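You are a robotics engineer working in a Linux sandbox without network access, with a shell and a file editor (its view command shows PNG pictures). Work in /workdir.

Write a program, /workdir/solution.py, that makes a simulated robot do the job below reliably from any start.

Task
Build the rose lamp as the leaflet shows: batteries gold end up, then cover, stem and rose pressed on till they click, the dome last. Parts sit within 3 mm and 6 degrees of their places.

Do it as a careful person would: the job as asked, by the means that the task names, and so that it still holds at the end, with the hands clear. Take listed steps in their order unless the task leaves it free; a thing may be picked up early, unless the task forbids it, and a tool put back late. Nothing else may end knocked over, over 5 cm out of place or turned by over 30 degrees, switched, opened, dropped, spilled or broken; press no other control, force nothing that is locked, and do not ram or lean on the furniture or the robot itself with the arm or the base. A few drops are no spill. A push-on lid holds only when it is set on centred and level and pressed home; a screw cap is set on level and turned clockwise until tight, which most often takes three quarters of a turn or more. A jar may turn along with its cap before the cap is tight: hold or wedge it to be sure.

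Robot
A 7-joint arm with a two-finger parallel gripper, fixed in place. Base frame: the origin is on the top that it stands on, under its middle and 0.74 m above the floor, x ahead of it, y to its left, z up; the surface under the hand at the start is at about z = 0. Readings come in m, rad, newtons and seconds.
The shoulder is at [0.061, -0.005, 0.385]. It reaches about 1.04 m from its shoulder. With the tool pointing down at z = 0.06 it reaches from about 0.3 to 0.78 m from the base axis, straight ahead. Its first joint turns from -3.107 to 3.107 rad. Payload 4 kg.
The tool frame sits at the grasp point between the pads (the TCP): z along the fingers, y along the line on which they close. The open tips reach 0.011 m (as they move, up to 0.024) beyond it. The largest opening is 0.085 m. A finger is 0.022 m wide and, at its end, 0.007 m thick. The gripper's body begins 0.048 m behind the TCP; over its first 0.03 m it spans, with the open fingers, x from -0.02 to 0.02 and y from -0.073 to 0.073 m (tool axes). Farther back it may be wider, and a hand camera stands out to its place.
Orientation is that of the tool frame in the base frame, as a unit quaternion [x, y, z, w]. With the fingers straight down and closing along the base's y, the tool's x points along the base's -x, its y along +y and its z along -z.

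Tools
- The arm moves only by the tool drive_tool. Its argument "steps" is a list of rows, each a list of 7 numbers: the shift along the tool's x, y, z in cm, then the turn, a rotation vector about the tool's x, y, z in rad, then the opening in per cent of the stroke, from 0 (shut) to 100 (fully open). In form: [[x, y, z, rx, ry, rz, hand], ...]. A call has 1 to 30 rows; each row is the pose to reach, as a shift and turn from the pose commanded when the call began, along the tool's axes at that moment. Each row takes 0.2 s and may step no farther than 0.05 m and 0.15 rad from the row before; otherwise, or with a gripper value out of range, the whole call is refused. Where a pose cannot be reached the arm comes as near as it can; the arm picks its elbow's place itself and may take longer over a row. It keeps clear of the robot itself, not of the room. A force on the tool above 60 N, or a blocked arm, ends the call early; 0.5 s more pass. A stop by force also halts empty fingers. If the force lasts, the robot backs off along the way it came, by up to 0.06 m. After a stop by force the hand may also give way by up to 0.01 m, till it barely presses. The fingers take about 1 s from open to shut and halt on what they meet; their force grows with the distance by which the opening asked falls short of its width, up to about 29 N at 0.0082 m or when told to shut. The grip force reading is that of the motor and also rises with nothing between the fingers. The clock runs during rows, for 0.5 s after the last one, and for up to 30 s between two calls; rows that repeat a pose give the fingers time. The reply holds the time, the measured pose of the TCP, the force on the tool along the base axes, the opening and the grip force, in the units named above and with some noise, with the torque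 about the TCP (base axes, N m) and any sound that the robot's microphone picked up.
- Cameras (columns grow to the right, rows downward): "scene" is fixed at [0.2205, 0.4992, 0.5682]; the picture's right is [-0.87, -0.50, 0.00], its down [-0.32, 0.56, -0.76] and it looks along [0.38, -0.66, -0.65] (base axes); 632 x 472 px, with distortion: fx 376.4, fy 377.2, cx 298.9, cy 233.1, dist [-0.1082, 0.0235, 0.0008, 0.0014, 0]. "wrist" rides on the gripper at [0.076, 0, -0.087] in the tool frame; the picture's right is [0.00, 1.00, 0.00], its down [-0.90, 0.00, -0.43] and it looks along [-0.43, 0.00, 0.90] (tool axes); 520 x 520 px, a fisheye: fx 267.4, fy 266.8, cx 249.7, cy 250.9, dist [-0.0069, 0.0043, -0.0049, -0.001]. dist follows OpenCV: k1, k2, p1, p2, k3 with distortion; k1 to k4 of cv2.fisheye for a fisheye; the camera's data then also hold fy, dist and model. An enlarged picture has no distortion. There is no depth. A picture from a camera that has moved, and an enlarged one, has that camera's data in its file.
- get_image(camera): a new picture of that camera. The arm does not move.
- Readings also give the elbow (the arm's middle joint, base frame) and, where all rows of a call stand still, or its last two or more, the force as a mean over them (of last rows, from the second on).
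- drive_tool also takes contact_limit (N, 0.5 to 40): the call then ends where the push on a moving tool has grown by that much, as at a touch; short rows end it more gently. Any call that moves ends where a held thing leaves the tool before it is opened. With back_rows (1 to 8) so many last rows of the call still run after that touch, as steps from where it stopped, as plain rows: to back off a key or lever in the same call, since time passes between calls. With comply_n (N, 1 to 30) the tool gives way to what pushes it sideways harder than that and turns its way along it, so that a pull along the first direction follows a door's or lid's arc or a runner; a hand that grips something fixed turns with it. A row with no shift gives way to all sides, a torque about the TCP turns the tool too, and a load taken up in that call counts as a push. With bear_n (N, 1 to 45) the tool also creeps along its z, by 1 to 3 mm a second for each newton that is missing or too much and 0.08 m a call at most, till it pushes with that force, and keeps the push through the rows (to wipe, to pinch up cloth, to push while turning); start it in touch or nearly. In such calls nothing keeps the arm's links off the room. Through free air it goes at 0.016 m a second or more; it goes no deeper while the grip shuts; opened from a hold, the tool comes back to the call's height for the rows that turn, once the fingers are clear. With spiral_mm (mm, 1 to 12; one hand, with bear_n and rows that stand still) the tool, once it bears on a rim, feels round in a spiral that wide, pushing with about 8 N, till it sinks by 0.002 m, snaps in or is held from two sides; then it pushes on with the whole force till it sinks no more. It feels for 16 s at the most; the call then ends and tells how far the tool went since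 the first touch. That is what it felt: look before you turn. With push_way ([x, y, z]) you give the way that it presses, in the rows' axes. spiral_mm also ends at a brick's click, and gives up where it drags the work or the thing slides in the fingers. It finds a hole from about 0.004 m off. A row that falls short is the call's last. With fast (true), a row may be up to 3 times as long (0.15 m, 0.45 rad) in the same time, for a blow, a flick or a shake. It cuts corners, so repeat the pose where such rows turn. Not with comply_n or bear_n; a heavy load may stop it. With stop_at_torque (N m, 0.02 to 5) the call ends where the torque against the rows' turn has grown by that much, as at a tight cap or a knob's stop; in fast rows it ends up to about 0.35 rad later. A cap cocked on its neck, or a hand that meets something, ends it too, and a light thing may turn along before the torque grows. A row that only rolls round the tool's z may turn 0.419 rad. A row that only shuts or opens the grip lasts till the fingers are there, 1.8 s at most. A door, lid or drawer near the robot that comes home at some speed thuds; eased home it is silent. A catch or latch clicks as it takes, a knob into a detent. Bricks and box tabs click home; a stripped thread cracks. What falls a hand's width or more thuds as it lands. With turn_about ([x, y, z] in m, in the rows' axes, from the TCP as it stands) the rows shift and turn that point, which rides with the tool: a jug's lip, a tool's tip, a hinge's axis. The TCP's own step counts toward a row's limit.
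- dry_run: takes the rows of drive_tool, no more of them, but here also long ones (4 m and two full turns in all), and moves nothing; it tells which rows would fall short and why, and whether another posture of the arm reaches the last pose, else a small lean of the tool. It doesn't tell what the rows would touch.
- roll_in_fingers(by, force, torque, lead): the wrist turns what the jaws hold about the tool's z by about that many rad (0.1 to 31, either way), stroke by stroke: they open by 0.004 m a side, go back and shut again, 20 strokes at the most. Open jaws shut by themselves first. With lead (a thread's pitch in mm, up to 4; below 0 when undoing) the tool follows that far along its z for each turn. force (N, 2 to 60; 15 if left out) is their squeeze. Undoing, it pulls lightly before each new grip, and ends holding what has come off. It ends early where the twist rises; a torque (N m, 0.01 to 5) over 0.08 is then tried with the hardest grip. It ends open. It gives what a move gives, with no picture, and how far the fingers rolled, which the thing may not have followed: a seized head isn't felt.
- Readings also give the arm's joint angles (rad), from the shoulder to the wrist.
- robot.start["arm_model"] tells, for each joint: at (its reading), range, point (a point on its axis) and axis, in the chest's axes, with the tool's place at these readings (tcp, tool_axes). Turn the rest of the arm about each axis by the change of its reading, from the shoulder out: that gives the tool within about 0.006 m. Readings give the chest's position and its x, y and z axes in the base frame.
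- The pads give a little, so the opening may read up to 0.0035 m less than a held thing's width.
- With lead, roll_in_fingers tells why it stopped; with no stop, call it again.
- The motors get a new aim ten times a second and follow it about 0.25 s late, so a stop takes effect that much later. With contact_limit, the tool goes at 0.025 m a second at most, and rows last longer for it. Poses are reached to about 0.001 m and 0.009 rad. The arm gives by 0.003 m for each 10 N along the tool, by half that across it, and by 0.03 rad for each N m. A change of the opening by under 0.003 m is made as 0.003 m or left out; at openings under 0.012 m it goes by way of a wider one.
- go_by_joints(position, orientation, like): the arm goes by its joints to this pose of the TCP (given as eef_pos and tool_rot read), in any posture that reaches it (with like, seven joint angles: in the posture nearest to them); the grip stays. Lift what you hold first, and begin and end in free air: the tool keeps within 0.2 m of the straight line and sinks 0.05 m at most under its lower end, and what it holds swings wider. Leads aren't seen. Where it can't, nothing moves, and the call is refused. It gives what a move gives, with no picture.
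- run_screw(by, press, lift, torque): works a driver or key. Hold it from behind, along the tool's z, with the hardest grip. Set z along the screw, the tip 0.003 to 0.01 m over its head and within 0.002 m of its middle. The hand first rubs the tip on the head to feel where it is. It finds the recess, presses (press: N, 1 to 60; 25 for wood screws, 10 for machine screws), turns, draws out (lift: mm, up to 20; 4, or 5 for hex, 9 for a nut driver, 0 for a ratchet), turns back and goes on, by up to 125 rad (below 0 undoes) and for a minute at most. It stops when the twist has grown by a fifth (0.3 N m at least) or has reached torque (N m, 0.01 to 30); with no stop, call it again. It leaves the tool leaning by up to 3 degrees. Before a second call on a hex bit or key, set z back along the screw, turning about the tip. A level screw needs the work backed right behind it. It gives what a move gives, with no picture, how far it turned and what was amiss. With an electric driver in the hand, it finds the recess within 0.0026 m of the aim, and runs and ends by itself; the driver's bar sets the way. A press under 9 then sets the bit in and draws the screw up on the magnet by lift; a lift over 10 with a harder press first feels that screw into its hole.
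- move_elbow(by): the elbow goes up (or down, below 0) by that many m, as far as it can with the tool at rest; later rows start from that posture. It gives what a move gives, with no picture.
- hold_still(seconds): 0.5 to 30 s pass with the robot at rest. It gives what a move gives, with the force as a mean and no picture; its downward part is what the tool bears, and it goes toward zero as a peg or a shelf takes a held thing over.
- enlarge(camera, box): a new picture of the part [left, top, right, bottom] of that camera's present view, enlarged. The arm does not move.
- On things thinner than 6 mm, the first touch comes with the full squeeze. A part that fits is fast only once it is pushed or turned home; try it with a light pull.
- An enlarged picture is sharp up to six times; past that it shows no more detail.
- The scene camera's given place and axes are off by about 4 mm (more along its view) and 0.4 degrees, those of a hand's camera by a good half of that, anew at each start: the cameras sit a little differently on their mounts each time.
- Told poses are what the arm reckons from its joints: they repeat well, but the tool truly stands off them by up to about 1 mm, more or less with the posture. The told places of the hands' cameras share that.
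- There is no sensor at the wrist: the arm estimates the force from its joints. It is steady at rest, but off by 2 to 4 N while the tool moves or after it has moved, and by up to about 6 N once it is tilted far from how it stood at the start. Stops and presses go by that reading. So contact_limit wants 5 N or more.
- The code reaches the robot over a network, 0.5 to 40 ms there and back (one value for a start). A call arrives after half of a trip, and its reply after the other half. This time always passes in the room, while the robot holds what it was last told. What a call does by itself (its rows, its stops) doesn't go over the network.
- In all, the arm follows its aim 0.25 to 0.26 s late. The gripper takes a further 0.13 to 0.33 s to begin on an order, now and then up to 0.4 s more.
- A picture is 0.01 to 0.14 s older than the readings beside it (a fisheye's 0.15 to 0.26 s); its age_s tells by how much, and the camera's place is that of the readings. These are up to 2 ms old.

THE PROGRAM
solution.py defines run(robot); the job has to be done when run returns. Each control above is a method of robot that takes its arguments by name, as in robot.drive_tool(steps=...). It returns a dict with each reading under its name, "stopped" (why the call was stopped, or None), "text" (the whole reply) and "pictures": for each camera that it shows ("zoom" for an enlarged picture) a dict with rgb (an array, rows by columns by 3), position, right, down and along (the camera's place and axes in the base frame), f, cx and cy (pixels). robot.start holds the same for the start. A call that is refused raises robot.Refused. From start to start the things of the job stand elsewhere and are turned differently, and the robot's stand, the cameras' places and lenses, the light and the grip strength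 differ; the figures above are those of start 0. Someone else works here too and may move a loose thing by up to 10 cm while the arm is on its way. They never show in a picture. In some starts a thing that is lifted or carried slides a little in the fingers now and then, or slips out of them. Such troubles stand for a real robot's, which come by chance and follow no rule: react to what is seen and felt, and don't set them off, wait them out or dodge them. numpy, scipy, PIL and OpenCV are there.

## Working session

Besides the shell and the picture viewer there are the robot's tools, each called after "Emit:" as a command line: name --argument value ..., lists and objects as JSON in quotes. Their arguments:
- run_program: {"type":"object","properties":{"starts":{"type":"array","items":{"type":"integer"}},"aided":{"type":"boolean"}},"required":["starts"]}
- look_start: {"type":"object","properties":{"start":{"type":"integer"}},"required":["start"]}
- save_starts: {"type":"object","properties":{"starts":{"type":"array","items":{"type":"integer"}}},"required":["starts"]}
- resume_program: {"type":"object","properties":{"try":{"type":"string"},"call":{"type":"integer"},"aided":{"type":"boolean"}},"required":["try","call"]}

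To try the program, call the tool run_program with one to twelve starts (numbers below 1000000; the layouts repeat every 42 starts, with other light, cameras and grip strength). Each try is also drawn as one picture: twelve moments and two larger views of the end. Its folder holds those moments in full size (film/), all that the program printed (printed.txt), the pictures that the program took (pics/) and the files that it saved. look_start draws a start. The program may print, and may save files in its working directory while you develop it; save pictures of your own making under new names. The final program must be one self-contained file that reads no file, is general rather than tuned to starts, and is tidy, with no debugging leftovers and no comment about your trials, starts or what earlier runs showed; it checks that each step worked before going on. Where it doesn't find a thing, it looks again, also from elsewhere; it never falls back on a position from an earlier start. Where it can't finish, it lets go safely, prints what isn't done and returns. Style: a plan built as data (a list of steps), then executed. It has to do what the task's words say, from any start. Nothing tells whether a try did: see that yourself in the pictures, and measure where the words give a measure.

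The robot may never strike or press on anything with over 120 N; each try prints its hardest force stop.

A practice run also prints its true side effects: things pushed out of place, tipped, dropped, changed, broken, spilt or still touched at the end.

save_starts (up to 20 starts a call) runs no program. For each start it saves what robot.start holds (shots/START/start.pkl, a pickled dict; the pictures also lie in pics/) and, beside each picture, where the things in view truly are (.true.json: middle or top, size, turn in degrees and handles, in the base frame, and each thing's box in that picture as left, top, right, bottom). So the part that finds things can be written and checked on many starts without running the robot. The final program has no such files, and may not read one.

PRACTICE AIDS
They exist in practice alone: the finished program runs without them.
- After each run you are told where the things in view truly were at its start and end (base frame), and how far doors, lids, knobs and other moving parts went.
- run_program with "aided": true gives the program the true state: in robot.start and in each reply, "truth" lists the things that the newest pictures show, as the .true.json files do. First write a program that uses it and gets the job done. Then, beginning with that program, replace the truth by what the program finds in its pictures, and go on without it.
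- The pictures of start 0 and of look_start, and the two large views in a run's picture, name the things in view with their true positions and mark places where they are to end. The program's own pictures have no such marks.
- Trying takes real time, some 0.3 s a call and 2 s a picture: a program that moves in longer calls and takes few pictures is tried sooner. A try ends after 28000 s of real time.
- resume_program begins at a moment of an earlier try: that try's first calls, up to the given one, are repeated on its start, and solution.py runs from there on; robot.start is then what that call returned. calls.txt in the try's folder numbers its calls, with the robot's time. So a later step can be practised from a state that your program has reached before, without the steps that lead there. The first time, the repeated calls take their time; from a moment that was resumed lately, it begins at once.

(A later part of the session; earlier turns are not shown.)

```bash
cd /workdir; cat src/g_room.py src/h_plan.py
```

```text
# ---------------------------------------------------------------- the room and the ways through it

# The table stands in a corner of the room, under a shelf. In the leaflet's axes:
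CORNER = np.array([0.75, 0.18])
SHELF = np.array([0.0, -0.02, 0.7])  # its lower front edge


class Room:
    """What is known to stand where."""

    def __init__(self, chain):
        self.chain = chain
        self.board = self.leaflet = self.table = None
        self.things = []
        self.held = self.grasp = None
        self.slots = []  # the poses on the board in which leaves have stood
        self.dead_ends = []  # places that the wrist did not get to
        self.drags = []  # the shifts by which parts were drawn along

    @property
    def base(self):
        return next((thing for thing in self.things if thing.name == "base"), None)

    def loose(self, name):
        return [thing for thing in self.things if thing.name == name and thing.seat is None]

    def fitted(self):
        return [thing for thing in self.things if thing.seat is not None]

    def missing(self, name):
        return KIT[name].count - sum(thing.name == name for thing in self.things)

    def set_base(self, pose):
        self.base.pose = pose
        for thing in self.fitted():
            thing.pose = pose @ thing.seat

    def fixtures(self):
        """The table; the robot's plate, mast and trunk; the board; the leaflet, the walls and the shelf."""
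        trunk = Pose(self.chain.shoulder * [1, 1, 0])
        solids = [solid(ORIGIN, (-3, -3, -1), (3, 3, 0)), solid(ORIGIN, (-0.1, -0.14, 0), (0.13, 0.23, 0.11)),
                  solid(Pose([-0.05, 0.17, 0]), (-0.04, -0.04, 0), (0.04, 0.04, 2), True),
                  solid(trunk, (-0.07, -0.07, 0), (0.07, 0.07, 0.45), True),
                  solid(self.board, -BOARD, BOARD + BOARD_TOP * UP)]
        if self.leaflet:
            slope = self.leaflet @ Pose([0, 0, 0], spin([rad(55), 0, 0]))
            shelf = np.vstack([solid(self.leaflet @ Pose(SHELF, spin([turn, 0, 0])), (-3, 0, -3), (3, 3, 3))
                               for turn in rad([0, 45, 90])])[[0, 1, 4, 7]]
            solids += [solid(slope, (-0.235, -0.01, -0.3), (0.235, 0.335, 0.004)),
                       solid(self.leaflet, (CORNER[0], -3, -1), (3, 3, 2)),
                       solid(self.leaflet, (-3, CORNER[1], -1), (3, 3, 2)), shelf]
        return solids

    def solids(self, *without):
        standing = [thing for thing in self.things if thing not in (self.held, *without)]
        return self.fixtures() + [s for thing in standing for s in thing.solids()]

    def screens(self, thing):
        """The solids that may hide a thing."""
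        return self.solids(thing, *[other for other in self.things if other.name == "dome"])[4:]

    def load(self):
        """Points on what is held, in the tool's axes."""
        return self.grasp.tool.inv().at(self.held.points()) if self.held else None

    def may_rest(self, spot, floor):
        """Whether there is something of this height under a spot."""
        if np.hypot(spot[0], spot[1]) > 1.05:
            return False
        if self.leaflet:
            x, y, _ = self.leaflet.inv().at(spot)
            if y > (0.002 if abs(x) < 0.23 else 0.19):
                return False
        if floor in (FELT, DECK):
            away = np.linalg.norm((spot - self.base.pose.p)[:2]) if self.base else 1.0
            return away < 0.028 if floor == DECK else 0.024 < away < 0.055
        beyond = np.max(np.abs(self.board.inv().at(spot)[:2]) - BOARD[:2])
        return (beyond < 0) == (floor == BOARD_TOP)

    def on_table(self, spot):
        return self.table[np.linalg.norm((GRID - spot)[..., :2], axis=2) < 0.03].all()

    def arm_room(self, obstacles, tool):
        """The room to spare round the forearm. It is below 0 where the arm doesn't reach."""
        if self.chain.joints(tool) is None:
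            return -1.0
        return np.min(obstacles.gap(self.chain.forearm(tool)) - np.linspace(0.08, 0.055, 9))

    def strain(self, obstacles, tool):
        """A cost for working from a pose where the forearm has little room, or which it did not get to before."""
        spare = self.arm_room(obstacles, tool)
        if spare < 0.01:
            return np.inf
        wrist = self.chain.forearm(tool)[-1]
        return 25 * max(0, 0.04 - spare) + 3 * sum(np.linalg.norm(wrist - end) < 0.08 for end in self.dead_ends)

    def clearance(self, obstacles, tool, opening, load=None):
        """The room to spare round the hand and round a load, given as points in the tool's axes.
        It is below 0 where the forearm has no room."""
        if self.arm_room(obstacles, tool) < 0:
            return -1.0
        points, needs = hand_points(round(opening, 3))
        gap = np.min(obstacles.gap(tool.at(points)) - needs)
        return gap if load is None else min(gap, obstacles.gap(tool.at(load)).min())

    def leeway(self, path):
        """How far the elbow may stray along a path without coming near the shelf."""
        elbows = [self.chain.elbow(q) for q in map(self.chain.joints, path) if q is not None]
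        gap = SHELF[1] - max((self.leaflet.inv().at(elbow)[1] for elbow in elbows), default=0)
        return np.clip(gap - 0.1, 0.025, 0.07)

    def ascent(self, pose, height, stride=0.02):
        """Poses that lead up to a height: drawn toward the arm's base where its reach runs out,
        and turned where its last joint does."""
        path = [pose]
        for step in line(pose, pose.raised(height - pose.p[2]), stride) if height > pose.p[2] else []:
            pose = pose.raised(step.p[2] - pose.p[2])
            while self.chain.stretch(pose) > 0.986:
                pose = pose.moved(0.002 * level(self.chain.inward(pose.p)))
            roll, stop = self.chain.joints(pose)[6], self.chain.high[6] - 0.06
            pose = pose.turned(roll - np.clip(roll, -stop, stop))
            path.append(pose)
        return path

    def hop(self, start, end, opening, lowest):
        """Poses that lead up, across at the lowest height that is clear, and down again."""
        obstacles, load = Solids(self.solids()), self.load()
        for height in np.arange(max(lowest, min(start.p[2], end.p[2])), 0.4, 0.015):
            up, down = self.ascent(start, height), self.ascent(end, height)[::-1]
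            across = self.chain.arc(up[-1], down[0])
            if across and all(self.clearance(obstacles, pose, opening, load) > 0.012 for pose in up[1:][-1:] + across[::-1]):
                return (up[1:] + up[-1:] if up[1:] else []) + across + down + down[1:][-1:]
        return None

    def route(self, start, end, opening, lowest=0.0):
        """A clear way in one hop or else in two, by a place nearer to the arm's base. None where there is none."""
        path = self.hop(start, end, opening, lowest)
        across = not path and self.chain.arc(start, end)
        for pull, share, height in product((0.0, 0.08, 0.16, 0.24), (0.5, 0.2, 0.8), (0.22, 0.3)) if across else []:
            on_way = across[int(share * len(across))]
            via = on_way.raised(height - on_way.p[2]).moved(pull * level(self.chain.inward(on_way.p)))
            if self.chain.ease(via) > 0.1 and self.clearance(Solids(self.solids()), via, opening, self.load()) > 0.02:
                first = self.hop(start, via, opening, lowest)
                second = first and self.hop(via, end, opening, lowest)
                if second:
                    return first + second
        return path

    def viewpoints(self, point, distances, here, opening, sights=(), thing=None):
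        """Tool poses from which the camera sees a point, the best first: near, and aslant, and from
        another side than the earlier sights, and not along a leaf's edge."""
        inward, now = self.chain.inward(point), self.chain.joints(here)
        obstacles, screens, load = Solids(self.solids()), Solids(self.screens(thing)), self.load()
        options = []
        leans = [(0, lean, 0) for lean in (0, 0.35, 0.7, -0.17, -0.35)] + list(product((-0.3, 0.3), (0, -0.25), [0]))
        for distance, lean, turn in product(distances, leans, np.arange(-2.4, 2.5, 0.4)):
            R = rot_z(inward) @ spin(lean) @ aim(turn)
            tool = Pose(point - distance * R[:, 2], R)
            ease = self.chain.ease(tool)
            if ease > 0.15:
                eye = tool.at(CAMERA.p)
                sight = unit(point - eye)
                cost = (8 * distance + 0.5 * abs(lean[1]) + 2 * abs(lean[0]) + max(0, 0.5 - ease)
                        + 2 * max(0, 0.4 - angle_between(sight, -UP))
                        + 3 * sum(max(0, 0.75 - angle_between(sight, other)) for other in sights)
                        + (0 if now is None else 0.1 * np.abs(self.chain.joints(tool) - now).sum())
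                        + 2 * screens.hide(eye, point[None] + 0.004 * UP)[0] + self.strain(obstacles, tool))
                if thing and thing.name == "leaf":
                    cost += 4 * max(0, 0.5 - abs(sight @ thing.pose.R[:, 0]))
                options.append((cost, len(options), tool))
        return (tool for cost, _, tool in sorted(options)
                if cost < np.inf and self.clearance(obstacles, tool, opening, load) > 0.015)

    def table_spots(self, apart):
        """Spots all over the table, as far as the arm reaches."""
        inside = cv2.distanceTransform(self.table, cv2.DIST_L2, 3) * CELL > 0.05
        away = np.linalg.norm((GRID - self.chain.shoulder)[..., :2], axis=2)
        spots = spread(GRID[::4, ::4][(inside & (away > 0.3) & (away < 0.8))[::4, ::4]], apart)
        return sorted(spots, key=lambda spot: wrap(self.chain.inward(spot) + np.pi))

    def free_spots(self, thing):
        """Places on the bare table, easy to reach and with room round them, the handiest first."""
        inside = cv2.distanceTransform(self.table, cv2.DIST_L2, 3) * CELL
        spots, inside = GRID[::6, ::6].reshape(-1, 3), inside[::6, ::6].ravel()
        room = np.minimum(Solids(self.solids(thing)[1:]).gap(spots + 0.01 * UP), inside)
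        cost = (4 * np.abs(np.linalg.norm((spots - self.chain.shoulder)[:, :2], axis=1) - 0.52)
                + np.linalg.norm(spots - thing.centre, axis=1) + 12 * np.maximum(0, 0.09 - room))
        return spread([spots[k] for k in np.argsort(cost) if room[k] > thing.radius + 0.015][:80], 0.08)[:4]


# ---------------------------------------------------------------- choosing grasps

Grasp = namedtuple("Grasp", "tool width cost")  # the tool's pose in the part's axes
Stance = namedtuple("Stance", "cost tool opening")  # the tool's pose in the room, and how far the fingers may open
Move = namedtuple("Move", "cost grasp stance end")  # with the stance that comes next, and the part's pose at the end
HOP = 0.04  # the hand comes down on a stance, and leaves it, from this height


@lru_cache(maxsize=None)
def grasps_of(name):
    """All the ways to hold a kind of part."""
    grasps = []
    for grip in KIT[name].grips:
        width, depth = grip.width / 1000, grip.depth / 1000
        if grip.turn is None:
            for share, aside, side in product((1, 0.5), (0, 0.005, -0.005), (1, -1)):
                R = np.column_stack([[0, side, 0], [0, 0, side], [1, 0, 0]])
                place = [share * depth - tip_reach(width), aside, width / 2]
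                grasps.append(Grasp(Pose(place, R), width, 1.8 - 0.4 * share + 20 * abs(aside)))
            continue
        span, window = np.array(grip.span) / 1000, np.array(grip.window) / 1000
        for pitch in rad([pitch for pitch in range(-170, 181, 10) if grip.pitches[0] <= abs(pitch) <= grip.pitches[1]]):
            R = aim(0, pitch)
            tip = span.mean() * UP + 0.009 * R[:, 2]
            rise, side = PAD * abs(np.sin(pitch)), np.sign(pitch)
            tip[2] = np.clip(tip[2], window[0] + rise, max(window[0] + rise, window[1] - rise))
            if abs(np.sin(pitch)) > 0.49:
                tip[0] = side * min(side * tip[0], depth - PAD * abs(np.cos(pitch)))
            x, _, z = ((np.linspace(*span, 40)[:, None] * UP - tip) @ R).T
            touch = np.mean((np.abs(x) < PAD) & (z < 0) & (z > -0.036)) * np.ptp(span)
            if touch > min(0.006, 1.5 * depth):
                tool = Pose([0, 0, 0], rot_z(rad(grip.turn))) @ Pose(tip - tip_reach(width) * R[:, 2], R)
                grasps.append(Grasp(tool, width, 0.002 / min(touch, 0.012) + 0.3 * max(0, 4.5 - grip.depth)))
    return grasps


@lru_cache(maxsize=None)
def turns_about_z(count):
    return np.array([rot_z(2 * np.pi * k / count) for k in range(count)])


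class Planner:
    """Finds the grasp and the arm's stances to move one part from a pose to another.
    It may reckon without another part, and with some slack where the fingers could brush past things."""

    def __init__(self, room, thing, without=None, slack=0.0):
        self.room, self.thing, self.slack = room, thing, slack
        self.obstacles = Solids(room.solids(thing, without))
        self.reachable, self.best = {}, {}

    def options(self, grasp, pose):
        """The tool poses within reach that have this grasp on the part, each with a cost, cheapest first."""
        if (grasp, pose) not in self.reachable:
            if self.thing.name == "leaf":
                turns = turns_about_z(2)
            else:
                count = 24 if abs(pose.axis[2]) > 0.9 else 72
                turns = rot_z(np.arctan2(pose.R[2, 1], pose.R[2, 0])) @ turns_about_z(count)
            turned = pose.R @ turns
            _, roll, down = (turned[:, 2] @ grasp.tool.R).T
            options = []
            for k in np.flatnonzero((np.abs(roll) < 0.3) & (down < 0.02)):
                tool = Pose(pose.p, turned[k]) @ grasp.tool
                ease = self.room.chain.ease(tool)
                if ease > 0.1:
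                    lean = angle_between(tool.axis, -UP)
                    options.append((lean ** 2 + 2 * abs(roll[k]) + 2 * max(0, 0.3 - ease) + 0.15 * max(0, 1 - ease), tool))
            self.reachable[grasp, pose] = sorted(options, key=lambda option: option[0])
        return self.reachable[grasp, pose]

    def stance(self, grasp, pose):
        """The best of the options that keeps clear of all else, or None."""
        if (grasp, pose) not in self.best:
            best = None
            for cost, tool in self.options(grasp, pose):
                if best and cost >= best.cost:
                    break
                cost += self.room.strain(self.obstacles, tool.raised(HOP))
                if cost == np.inf or self.room.clearance(self.obstacles, tool, grasp.width) < -self.slack:
                    continue
                for spare, worry in ((0.016, 0.0), (0.007, 0.3)):
                    gap = min(self.room.clearance(self.obstacles, tool.raised(height), grasp.width + spare)
                              for height in (0.003, 0.02, HOP))
                    total = cost + worry + 1.5 * max(0, 1 - gap / 0.0045)
                    if gap > 0.001 - self.slack and (best is None or total < best.cost):
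                        best = Stance(total, tool, grasp.width + spare)
                    if gap > 0.004:
                        break
            self.best[grasp, pose] = best
        return self.best[grasp, pose]

    def move(self, start, end, limit=np.inf):
        """The cheapest move between two poses of the part (from None: as it is held) that costs less than the limit."""
        grasps, poses = (grasps_of(self.thing.name), [start, end]) if start else ([self.room.grasp], [end])
        bounds = [(grasp.cost + sum(self.options(grasp, pose)[0][0] for pose in poses), grasp)
                  for grasp in grasps if all(self.options(grasp, pose) for pose in poses)]
        best = None
        for bound, grasp in sorted(bounds, key=lambda pair: pair[0]):
            if bound < limit and all(self.stance(grasp, pose) for pose in poses):
                stances = [self.stance(grasp, pose) for pose in poses]
                cost = grasp.cost + sum(stance.cost for stance in stances)
                if cost < limit:
                    limit, best = cost, Move(cost, grasp, stances[0], end)
        return best

    def resting_poses(self):
        """Poses in which the part may be put down: on the free table or, for a leaf, back in the board."""
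        room, thing = self.room, self.thing
        poses = [room.board @ slot for slot in room.slots if thing.name == "leaf"]
        others = [Solids(other.solids()) for other in room.things if other is not thing]
        poses = [pose for pose in poses if all(other.gap(pose.at(thing.points())).min() > 0.003 for other in others)]
        for spot, (tilt, foot, turn, steady) in product(room.free_spots(thing), thing.kind.rests):
            for yaw in np.arange(steady * (12 if tilt % 180 else 1)) * np.pi / 6:
                R = rot_z(yaw) @ rot_y(rad(tilt)) @ rot_z(rad(turn))
                poses.append(Pose(spot + foot / 1000 * UP - R[:, 2] * [1, 1, 0] * thing.length / 2, R))
        return poses

    def next_move(self, seat):
        """Straight to the seat or, where there is none or that is too awkward, to a handy pose on the table."""
        start = None if self.thing is self.room.held else self.thing.pose
        if start and not any(self.stance(grasp, start) for grasp in grasps_of(self.thing.name)):
            return None
        best = seat and self.move(start, seat)
        limit = best.cost - 0.7 if best else np.inf
        if limit < 1.8:
            return best
        for rest in self.resting_poses():
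            first = self.move(start, rest, limit)
            if first:
                second = seat and self.move(rest, seat, limit - first.cost)
                total = first.cost + (second.cost if second else 20 + 5 * angle_between(rest.axis, UP))
                if total < limit:
                    best, limit = first, total
        return best

    def ways_out(self):
        """Level shifts that take the part out into the open without running it into anything, the best first."""
        room, thing = self.room, self.thing
        points = thing.pose.at(thing.points())
        flat = points * [1, 1, 0] + (thing.floor + 0.003) * UP
        under = flat.mean(axis=0, keepdims=True) - 0.004 * UP
        beside = Solids([s for s in room.solids(thing)[1:] if Solids([s]).gap(under)[0] > 0])
        least, ways = self.obstacles.gap(points).min() - 0.001, []
        for heading, length in product(np.arange(16) * np.pi / 8, (0.03, 0.06, 0.09)):
            shift = length * level(heading)
            free = all(self.obstacles.gap(points + share * shift).min() > least for share in np.linspace(0, 1, 10))
            if free and room.on_table(thing.centre + shift):
                rolls = np.linalg.norm(np.cross(thing.pose.axis, level(heading)))
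                far = np.linalg.norm((thing.centre + shift - room.chain.shoulder)[:2])
                tried = sum(angle_between(shift, other) < 0.6 for other in room.drags)
                cost = (0.2 * length + 0.02 * rolls + 0.1 * abs(far - 0.52) + 0.03 * tried
                        - min(beside.gap(flat + shift).min(), 0.04))
                ways.append((cost, len(ways), shift))
        return [shift for _, _, shift in sorted(ways)]

    def drag(self):
        """The two tool poses between which the shut fingertips, resting on the part, draw it out. None if they can't."""
        room, thing = self.room, self.thing
        points = thing.pose.at(thing.points())
        top = points[np.linalg.norm((points - thing.middle)[:, :2], axis=1) < 0.013, 2].max()
        tools = []
        for lean, turn in product((0, 0.2, -0.2, 0.4, -0.4), np.arange(8) * np.pi / 4):
            R = rot_z(room.chain.inward(thing.middle)) @ rot_y(lean) @ aim(turn)
            tools.append(Pose(thing.middle * [1, 1, 0] + (top + PAD * abs(lean)) * UP - tip_reach(0) * R[:, 2], R))
        for shift, tool in product(self.ways_out(), tools):
            way = [tool.moved(share * shift + height * UP) for share in (0, 0.5, 1) for height in (0, HOP)]
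            if all(room.chain.ease(pose) > 0.1 and room.clearance(self.obstacles, pose, 0.0) > 0 for pose in way):
                return tool, tool.moved(shift)
        return None
```

```bash
cd /workdir; cat src/i_scout.py
```

```text
# ---------------------------------------------------------------- looking round

HIGH = 0.19  # at this height the empty hand passes over every part, wherever that stands
NARROW = 0.016  # fingers that are open this far hide little
Fit = namedtuple("Fit", "score likeness pose floor")


class Scout:
    """Takes the hand through the room and keeps what is known of the room true."""

    def __init__(self, robot):
        self.arm = Arm(robot)
        self.eye = Eye(self.arm)
        self.room = Room(self.arm.chain)
        self.calibrated = False
        self.searches = 0  # how often the whole table was searched in vain

    def travel(self, goal, path=None):
        arm, room = self.arm, self.room
        path = path or room.route(arm.pose, goal, arm.opening)
        try:
            if path is None:
                raise Blocked("no clear way leads there")
            arm.sweep(path, room.leeway(path))
            if np.linalg.norm(arm.pose.p - goal.p) > 0.002:
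                arm.go(goal)
            if np.linalg.norm(arm.pose.p - goal.p) > 0.005 or angle_between(arm.pose.R[0], goal.R[0]) > 0.05:
                raise Blocked("the arm did not get there")
        except Blocked:
            room.dead_ends.append(goal.at([0, 0, -arm.chain.hand]))
            raise

    def rise(self, height):
        """Goes straight up by this much, as far as the forearm has room."""
        arm, room = self.arm, self.room
        obstacles = Solids(room.fixtures())
        least = min(0, room.arm_room(obstacles, arm.pose))
        path = room.ascent(arm.pose, arm.pose.p[2] + height, 0.01)[1:]
        arm.follow(list(takewhile(lambda pose: room.arm_room(obstacles, pose) >= least, path)))

    def visit(self, point, distances, sights=(), thing=None, lowest=0.0):
        """Goes to where the camera sees a point. Gives the line of sight, or None where there is no such place."""
        arm = self.arm
        for tool, _ in zip(self.room.viewpoints(point, distances, arm.pose, arm.opening, sights, thing), range(8)):
            path = self.room.route(arm.pose, tool, arm.opening, lowest)
            if path:
                self.travel(tool, path)
                return unit(point - tool.at(CAMERA.p))
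        return None

    def masked(self, view):
        """A picture in which what is held counts as part of the hand, unless it is of glass."""
        room = self.room
        if room.held and room.held.name != "dome":
            room.held.pose = self.arm.pose @ room.grasp.tool.inv()
            view.hand += room.held.solids()
        return view

    def overviews(self, spots):
        """Whole pictures from high over some spots."""
        views = []
        for spot in spots:
            if self.visit(spot * [1, 1, 0], (0.22, 0.27, 0.32), lowest=HIGH) is not None:
                views.append(self.masked(self.eye.whole()))
        return views

    def close_views(self, thing, point, radius, count=2):
        """Enlarged pictures of the place round a point, from different sides."""
        views, sights = [], []
        for k in range(count):
            distances = (0.19, 0.24) if k == 2 else (0.075, 0.1, 0.13, 0.17, 0.22, 0.3)
            far = np.linalg.norm((self.arm.pose.p - point)[:2]) > 0.15
            sight = self.visit(point, distances, sights, thing, HIGH * far)
            if sight is not None:
                sights.append(sight)
                views.append(self.masked(self.eye.zoom(point, radius)))
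        return views

    def find_fixtures(self):
        """Finds the table, the board and the leaflet, keeping above the leaflet and below the shelf."""
        arm, room, chain = self.arm, self.room, self.arm.chain
        pictures = arm.robot.start["pictures"]
        room.board, score = find_board([View(pictures["scene"]), self.eye.view(pictures["wrist"])])
        bearing = chain.inward(room.board.p if score > 0.5 else arm.pose.p) + np.pi
        arm.asked = NARROW
        views = []
        for reach, turns in ((0.5, (-0.25, 0.0, 0.25)), (0.38, (0.8, 0.4, -0.4, -0.8))):
            for turn in turns:
                spot = chain.shoulder * [1, 1, 0] + reach * level(bearing + turn) + 0.29 * UP
                station = Pose(spot, aim(chain.inward(spot) - 1.2 * np.sign(turn)))
                arm.sweep(chain.arc(arm.pose, station, arm.q) + [station], 0.04)
                views.append(self.eye.whole())
            room.table = find_table(views)
            room.board, score = find_board(views)
            leaflet, other = find_leaflet(views, room.table, room.board)
            if min(score, other) > 0.55:
                room.leaflet = leaflet
                self.place_board(views)
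                return views
        self.searches += 1
        raise Trouble("the parts board and the leaflet are not to be seen")

    def place_board(self, views):
        room = self.room
        blockers = [s for thing in room.things if thing is not room.held for s in thing.solids()]
        for again in (False, True):
            pose, score = find_board(views) if again else (room.board, 1.0)
            pose, share = fit_outline(BOARD_SHAPE, pose, views, [0.005, 0.005, 1e-5, 1e-5, 1e-5, 0.03], blockers=blockers)
            if score > 0.55 and share > 0.4:
                room.board = pose if pose.R[0] @ room.board.R[0] > 0 else pose.turned(np.pi)
                return

    def search(self, views, thing=None):
        return Search(self.room, views, [other for other in self.room.things if other not in (thing, self.room.held)])

    def refit(self, thing, views, reach=0.005, mount=None, propped=False):
        """Corrects the pose of a resting thing by its outline. Gives the share of the outline that is seen.
        Its height and its tilt stay as they are, unless it may be propped on something."""
        turns = thing.name in ("base", "leaf") or abs(thing.pose.axis[2]) < 0.95
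        yaw = (0.03 if thing.name == "base" else 0.15) if turns else 1e-4
        leeway = [0.004, 0.004, 0.004, 0.15, 0.15, yaw] if propped else [0.004, 0.004, 1e-5, 1e-4, 1e-4, yaw]
        pose, share = fit_outline(thing.kind.shape, thing.pose, views, leeway, Pose(thing.centre), reach,
                                  self.room.screens(thing), mount)
        if thing.name == "base":
            self.room.set_base(pose)
        thing.pose = pose
        return share

    def locate(self, thing, views):
        """Gives a thing the pose, of those near its own, that suits the pictures best in colours and outline.
        Tells how well the colours agree."""
        search = self.search(views, thing)
        options = [search.polish(thing)] + search.candidates(thing.name, thing.middle, thing.radius + 0.03)
        options.sort(key=lambda pair: -pair[0])

        def try_out(pose, floor, propped=False):
            thing.pose, thing.floor = pose, floor
            share = self.refit(thing, views, 0.008 if thing.name == "base" else 0.005, propped=propped)
            likeness = search.likeness(thing)
            return Fit(likeness + share, likeness, thing.pose, floor)

        starts = [(other.pose, other.floor) for score, other in options[:5] if score >= 0.6 * options[0][0]]
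        best = max((try_out(*start) for start in starts), key=lambda fit: fit.score)
        if thing.name not in ("base", "dome"):
            rolls = (0.0, 0.5, -0.5) if thing.name == "leaf" and best.likeness < 0.85 else (0.0,)
            _, lifted = max((search.polish(Thing(thing.name, pose.turned(roll), floor), True)
                             for (pose, floor), roll in product(starts[:len(rolls)], rolls)), key=lambda pair: pair[0])
            free = max(try_out(best.pose, best.floor, True), try_out(lifted.pose, lifted.floor, True),
                       key=lambda fit: fit.score)
            ups = [fit.pose.R[2] if thing.name == "leaf" else fit.pose.axis for fit in (free, best)]
            differs = angle_between(*ups) > 0.12 or abs((free.pose.p - best.pose.p)[2]) > 0.003
            if differs and free.score > best.score + 0.1:
                best = free
        thing.pose, thing.floor = best.pose, best.floor
        return best.likeness

    def turn_base(self, views):
        """Finds how the base is turned: by its empty wells and slots, which are darker than what lies
        beside them, and by what stands in the others."""
        room, search = self.room, Search(self.room, views, [])
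        fitted = room.fitted()
        covered = any(thing.name == "cover" for thing in fitted)
        shown = [thing for thing in fitted if thing.name == "leaf" or (thing.name == "battery" and not covered)]
        holes = [np.outer([1, 0.96, 1.04, 0.87, 1.13], slot) + FELT * UP for slot in SLOTS]
        if not covered:
            holes += [np.array([rot_z(rad(turn)) @ well for turn in (0, -8, 8, -60, 60)]) + DECK * UP for well in WELLS]
        holes = [hole for hole in holes if all(np.linalg.norm((hole[0] - thing.seat.p)[:2]) > 0.005 for thing in fitted)]
        poses = [Pose(room.base.pose.p, rot_z(yaw)) for yaw in rad(np.arange(0, 360, 2))]
        scores = np.array([sum(search.likeness(Thing(thing.name, pose @ thing.seat)) for thing in shown) for pose in poses])
        for view, hole in product(views, holes):
            points = np.array([pose.at(hole) for pose in poses])
            hidden = Solids(view.hand + room.screens(room.base)).hide(view.pose.p, points.reshape(-1, 3))
            light = np.log(sample(hues(view.rgb)[2], view.pixels(points)))
            darker = np.clip(light[:, 3:].min(axis=1) - light[:, :3].min(axis=1), 0, 0.7)
            scores = scores + darker * ~hidden.reshape(len(poses), -1).any(axis=1) / len(views)
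        room.set_base(poses[np.argmax(sum(np.roll(scores, k) for k in (-2, -1, 0, 1, 2)))])

    def turn_stem(self, stem, views):
        """Puts a lying stem the right way round: its light is paler than its plug."""
        ends = [stem.pose.at(np.linspace(*span, 8)[:, None] * UP) for span in ((0.003, 0.009), (0.035, 0.041))]
        plug, light = (np.mean([np.median(sample(view.rgb, view.pixels(end)[None])) for view in views]) for end in ends)
        if plug > light:
            stem.pose = stem.pose @ Pose(stem.length * UP, rot_y(np.pi))

    def measure(self, thing):
        """Looks closely at a thing and corrects its pose. One that isn't there is forgotten."""
        first = thing.name == "base" and not self.calibrated
        before, fresh = thing.pose, not thing.views
        count = 4 if thing.name == "base" else 2 + min(thing.misses, 2)
        for _ in range(3):
            aimed = thing.centre
            thing.views = views = self.close_views(thing, aimed, thing.radius + 0.015, count)
            likeness = self.locate(thing, views) if views else 0.0
            if likeness < 0.25:
                break
            if np.linalg.norm(thing.centre - aimed) > 0.012:
                continue
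            if thing.name == "base":
                self.room.set_base(Pose(thing.pose.p, before.R))
                if fresh or np.linalg.norm(thing.pose.p - before.p) > 0.003:
                    self.turn_base(views)
            if self.refit(thing, views, mount=self.eye.mount if first else None) < 0.12 or likeness < 0.35:
                break
            self.calibrated |= first
            if thing.name == "stem" and abs(thing.pose.axis[2]) < 0.7:
                self.turn_stem(thing, views)
            return True
        self.room.things.remove(thing)
        return False

    def is_there(self, thing, view):
        """Whether a close picture shows a thing where it is thought to be, as far as it can tell."""
        search = self.search([view], thing)
        score, found = search.polish(thing)
        near = np.linalg.norm(found.middle - thing.middle) < 0.005
        return search.agreement(thing, view) is None or (score > 0.25 and near)

    def find_missing(self, views):
        """Adds the parts that the pictures show and the room lacks, and looks closely at the doubtful ones."""
        room, search, doubtful = self.room, self.search(views), []
        for name in KIT:
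            for score, thing in search.candidates(name) if room.missing(name) else []:
                apart = all(Solids(other.solids()).gap(thing.middle[None])[0] > 0.004
                            for other in room.things if other.seat is None and other is not room.held)
                if score > 0.28 and apart and room.missing(name):
                    room.things.append(thing)
                    search.accept(thing)
                    if score < 0.45 or name == "base" or len(views) == 1:
                        doubtful.append(thing)
        for thing in doubtful:
            self.measure(thing)

    def take_stock(self):
        """Checks that the board and every part are where they were, and looks for whatever isn't."""
        room = self.room
        views = [] if room.leaflet else self.find_fixtures()
        resting = [thing for thing in room.things if thing.seat is None and thing is not room.held]
        if resting:
            views = self.overviews(spread([room.board.p] + [thing.centre for thing in resting], 0.2))
            self.place_board(views)
        for thing in resting:
            search = self.search(views, thing)
            if max((search.agreement(thing, view) or 0 for view in views), default=0) < 0.3:
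                self.measure(thing)
        corners = room.board.at([[x * BOARD[0], y * BOARD[1], 0] for x, y in ((1, 1), (1, -1), (-1, -1), (-1, 1))])
        for spots in (corners, None, room.table_spots(0.25), None, room.table_spots(0.15)):
            if not any(map(room.missing, KIT)):
                break
            views = [*views, *self.overviews([] if spots is None else spots)][-16:]
            self.find_missing([self.eye.scene()] if spots is None else views)
        self.searches += any(map(room.missing, KIT))
```

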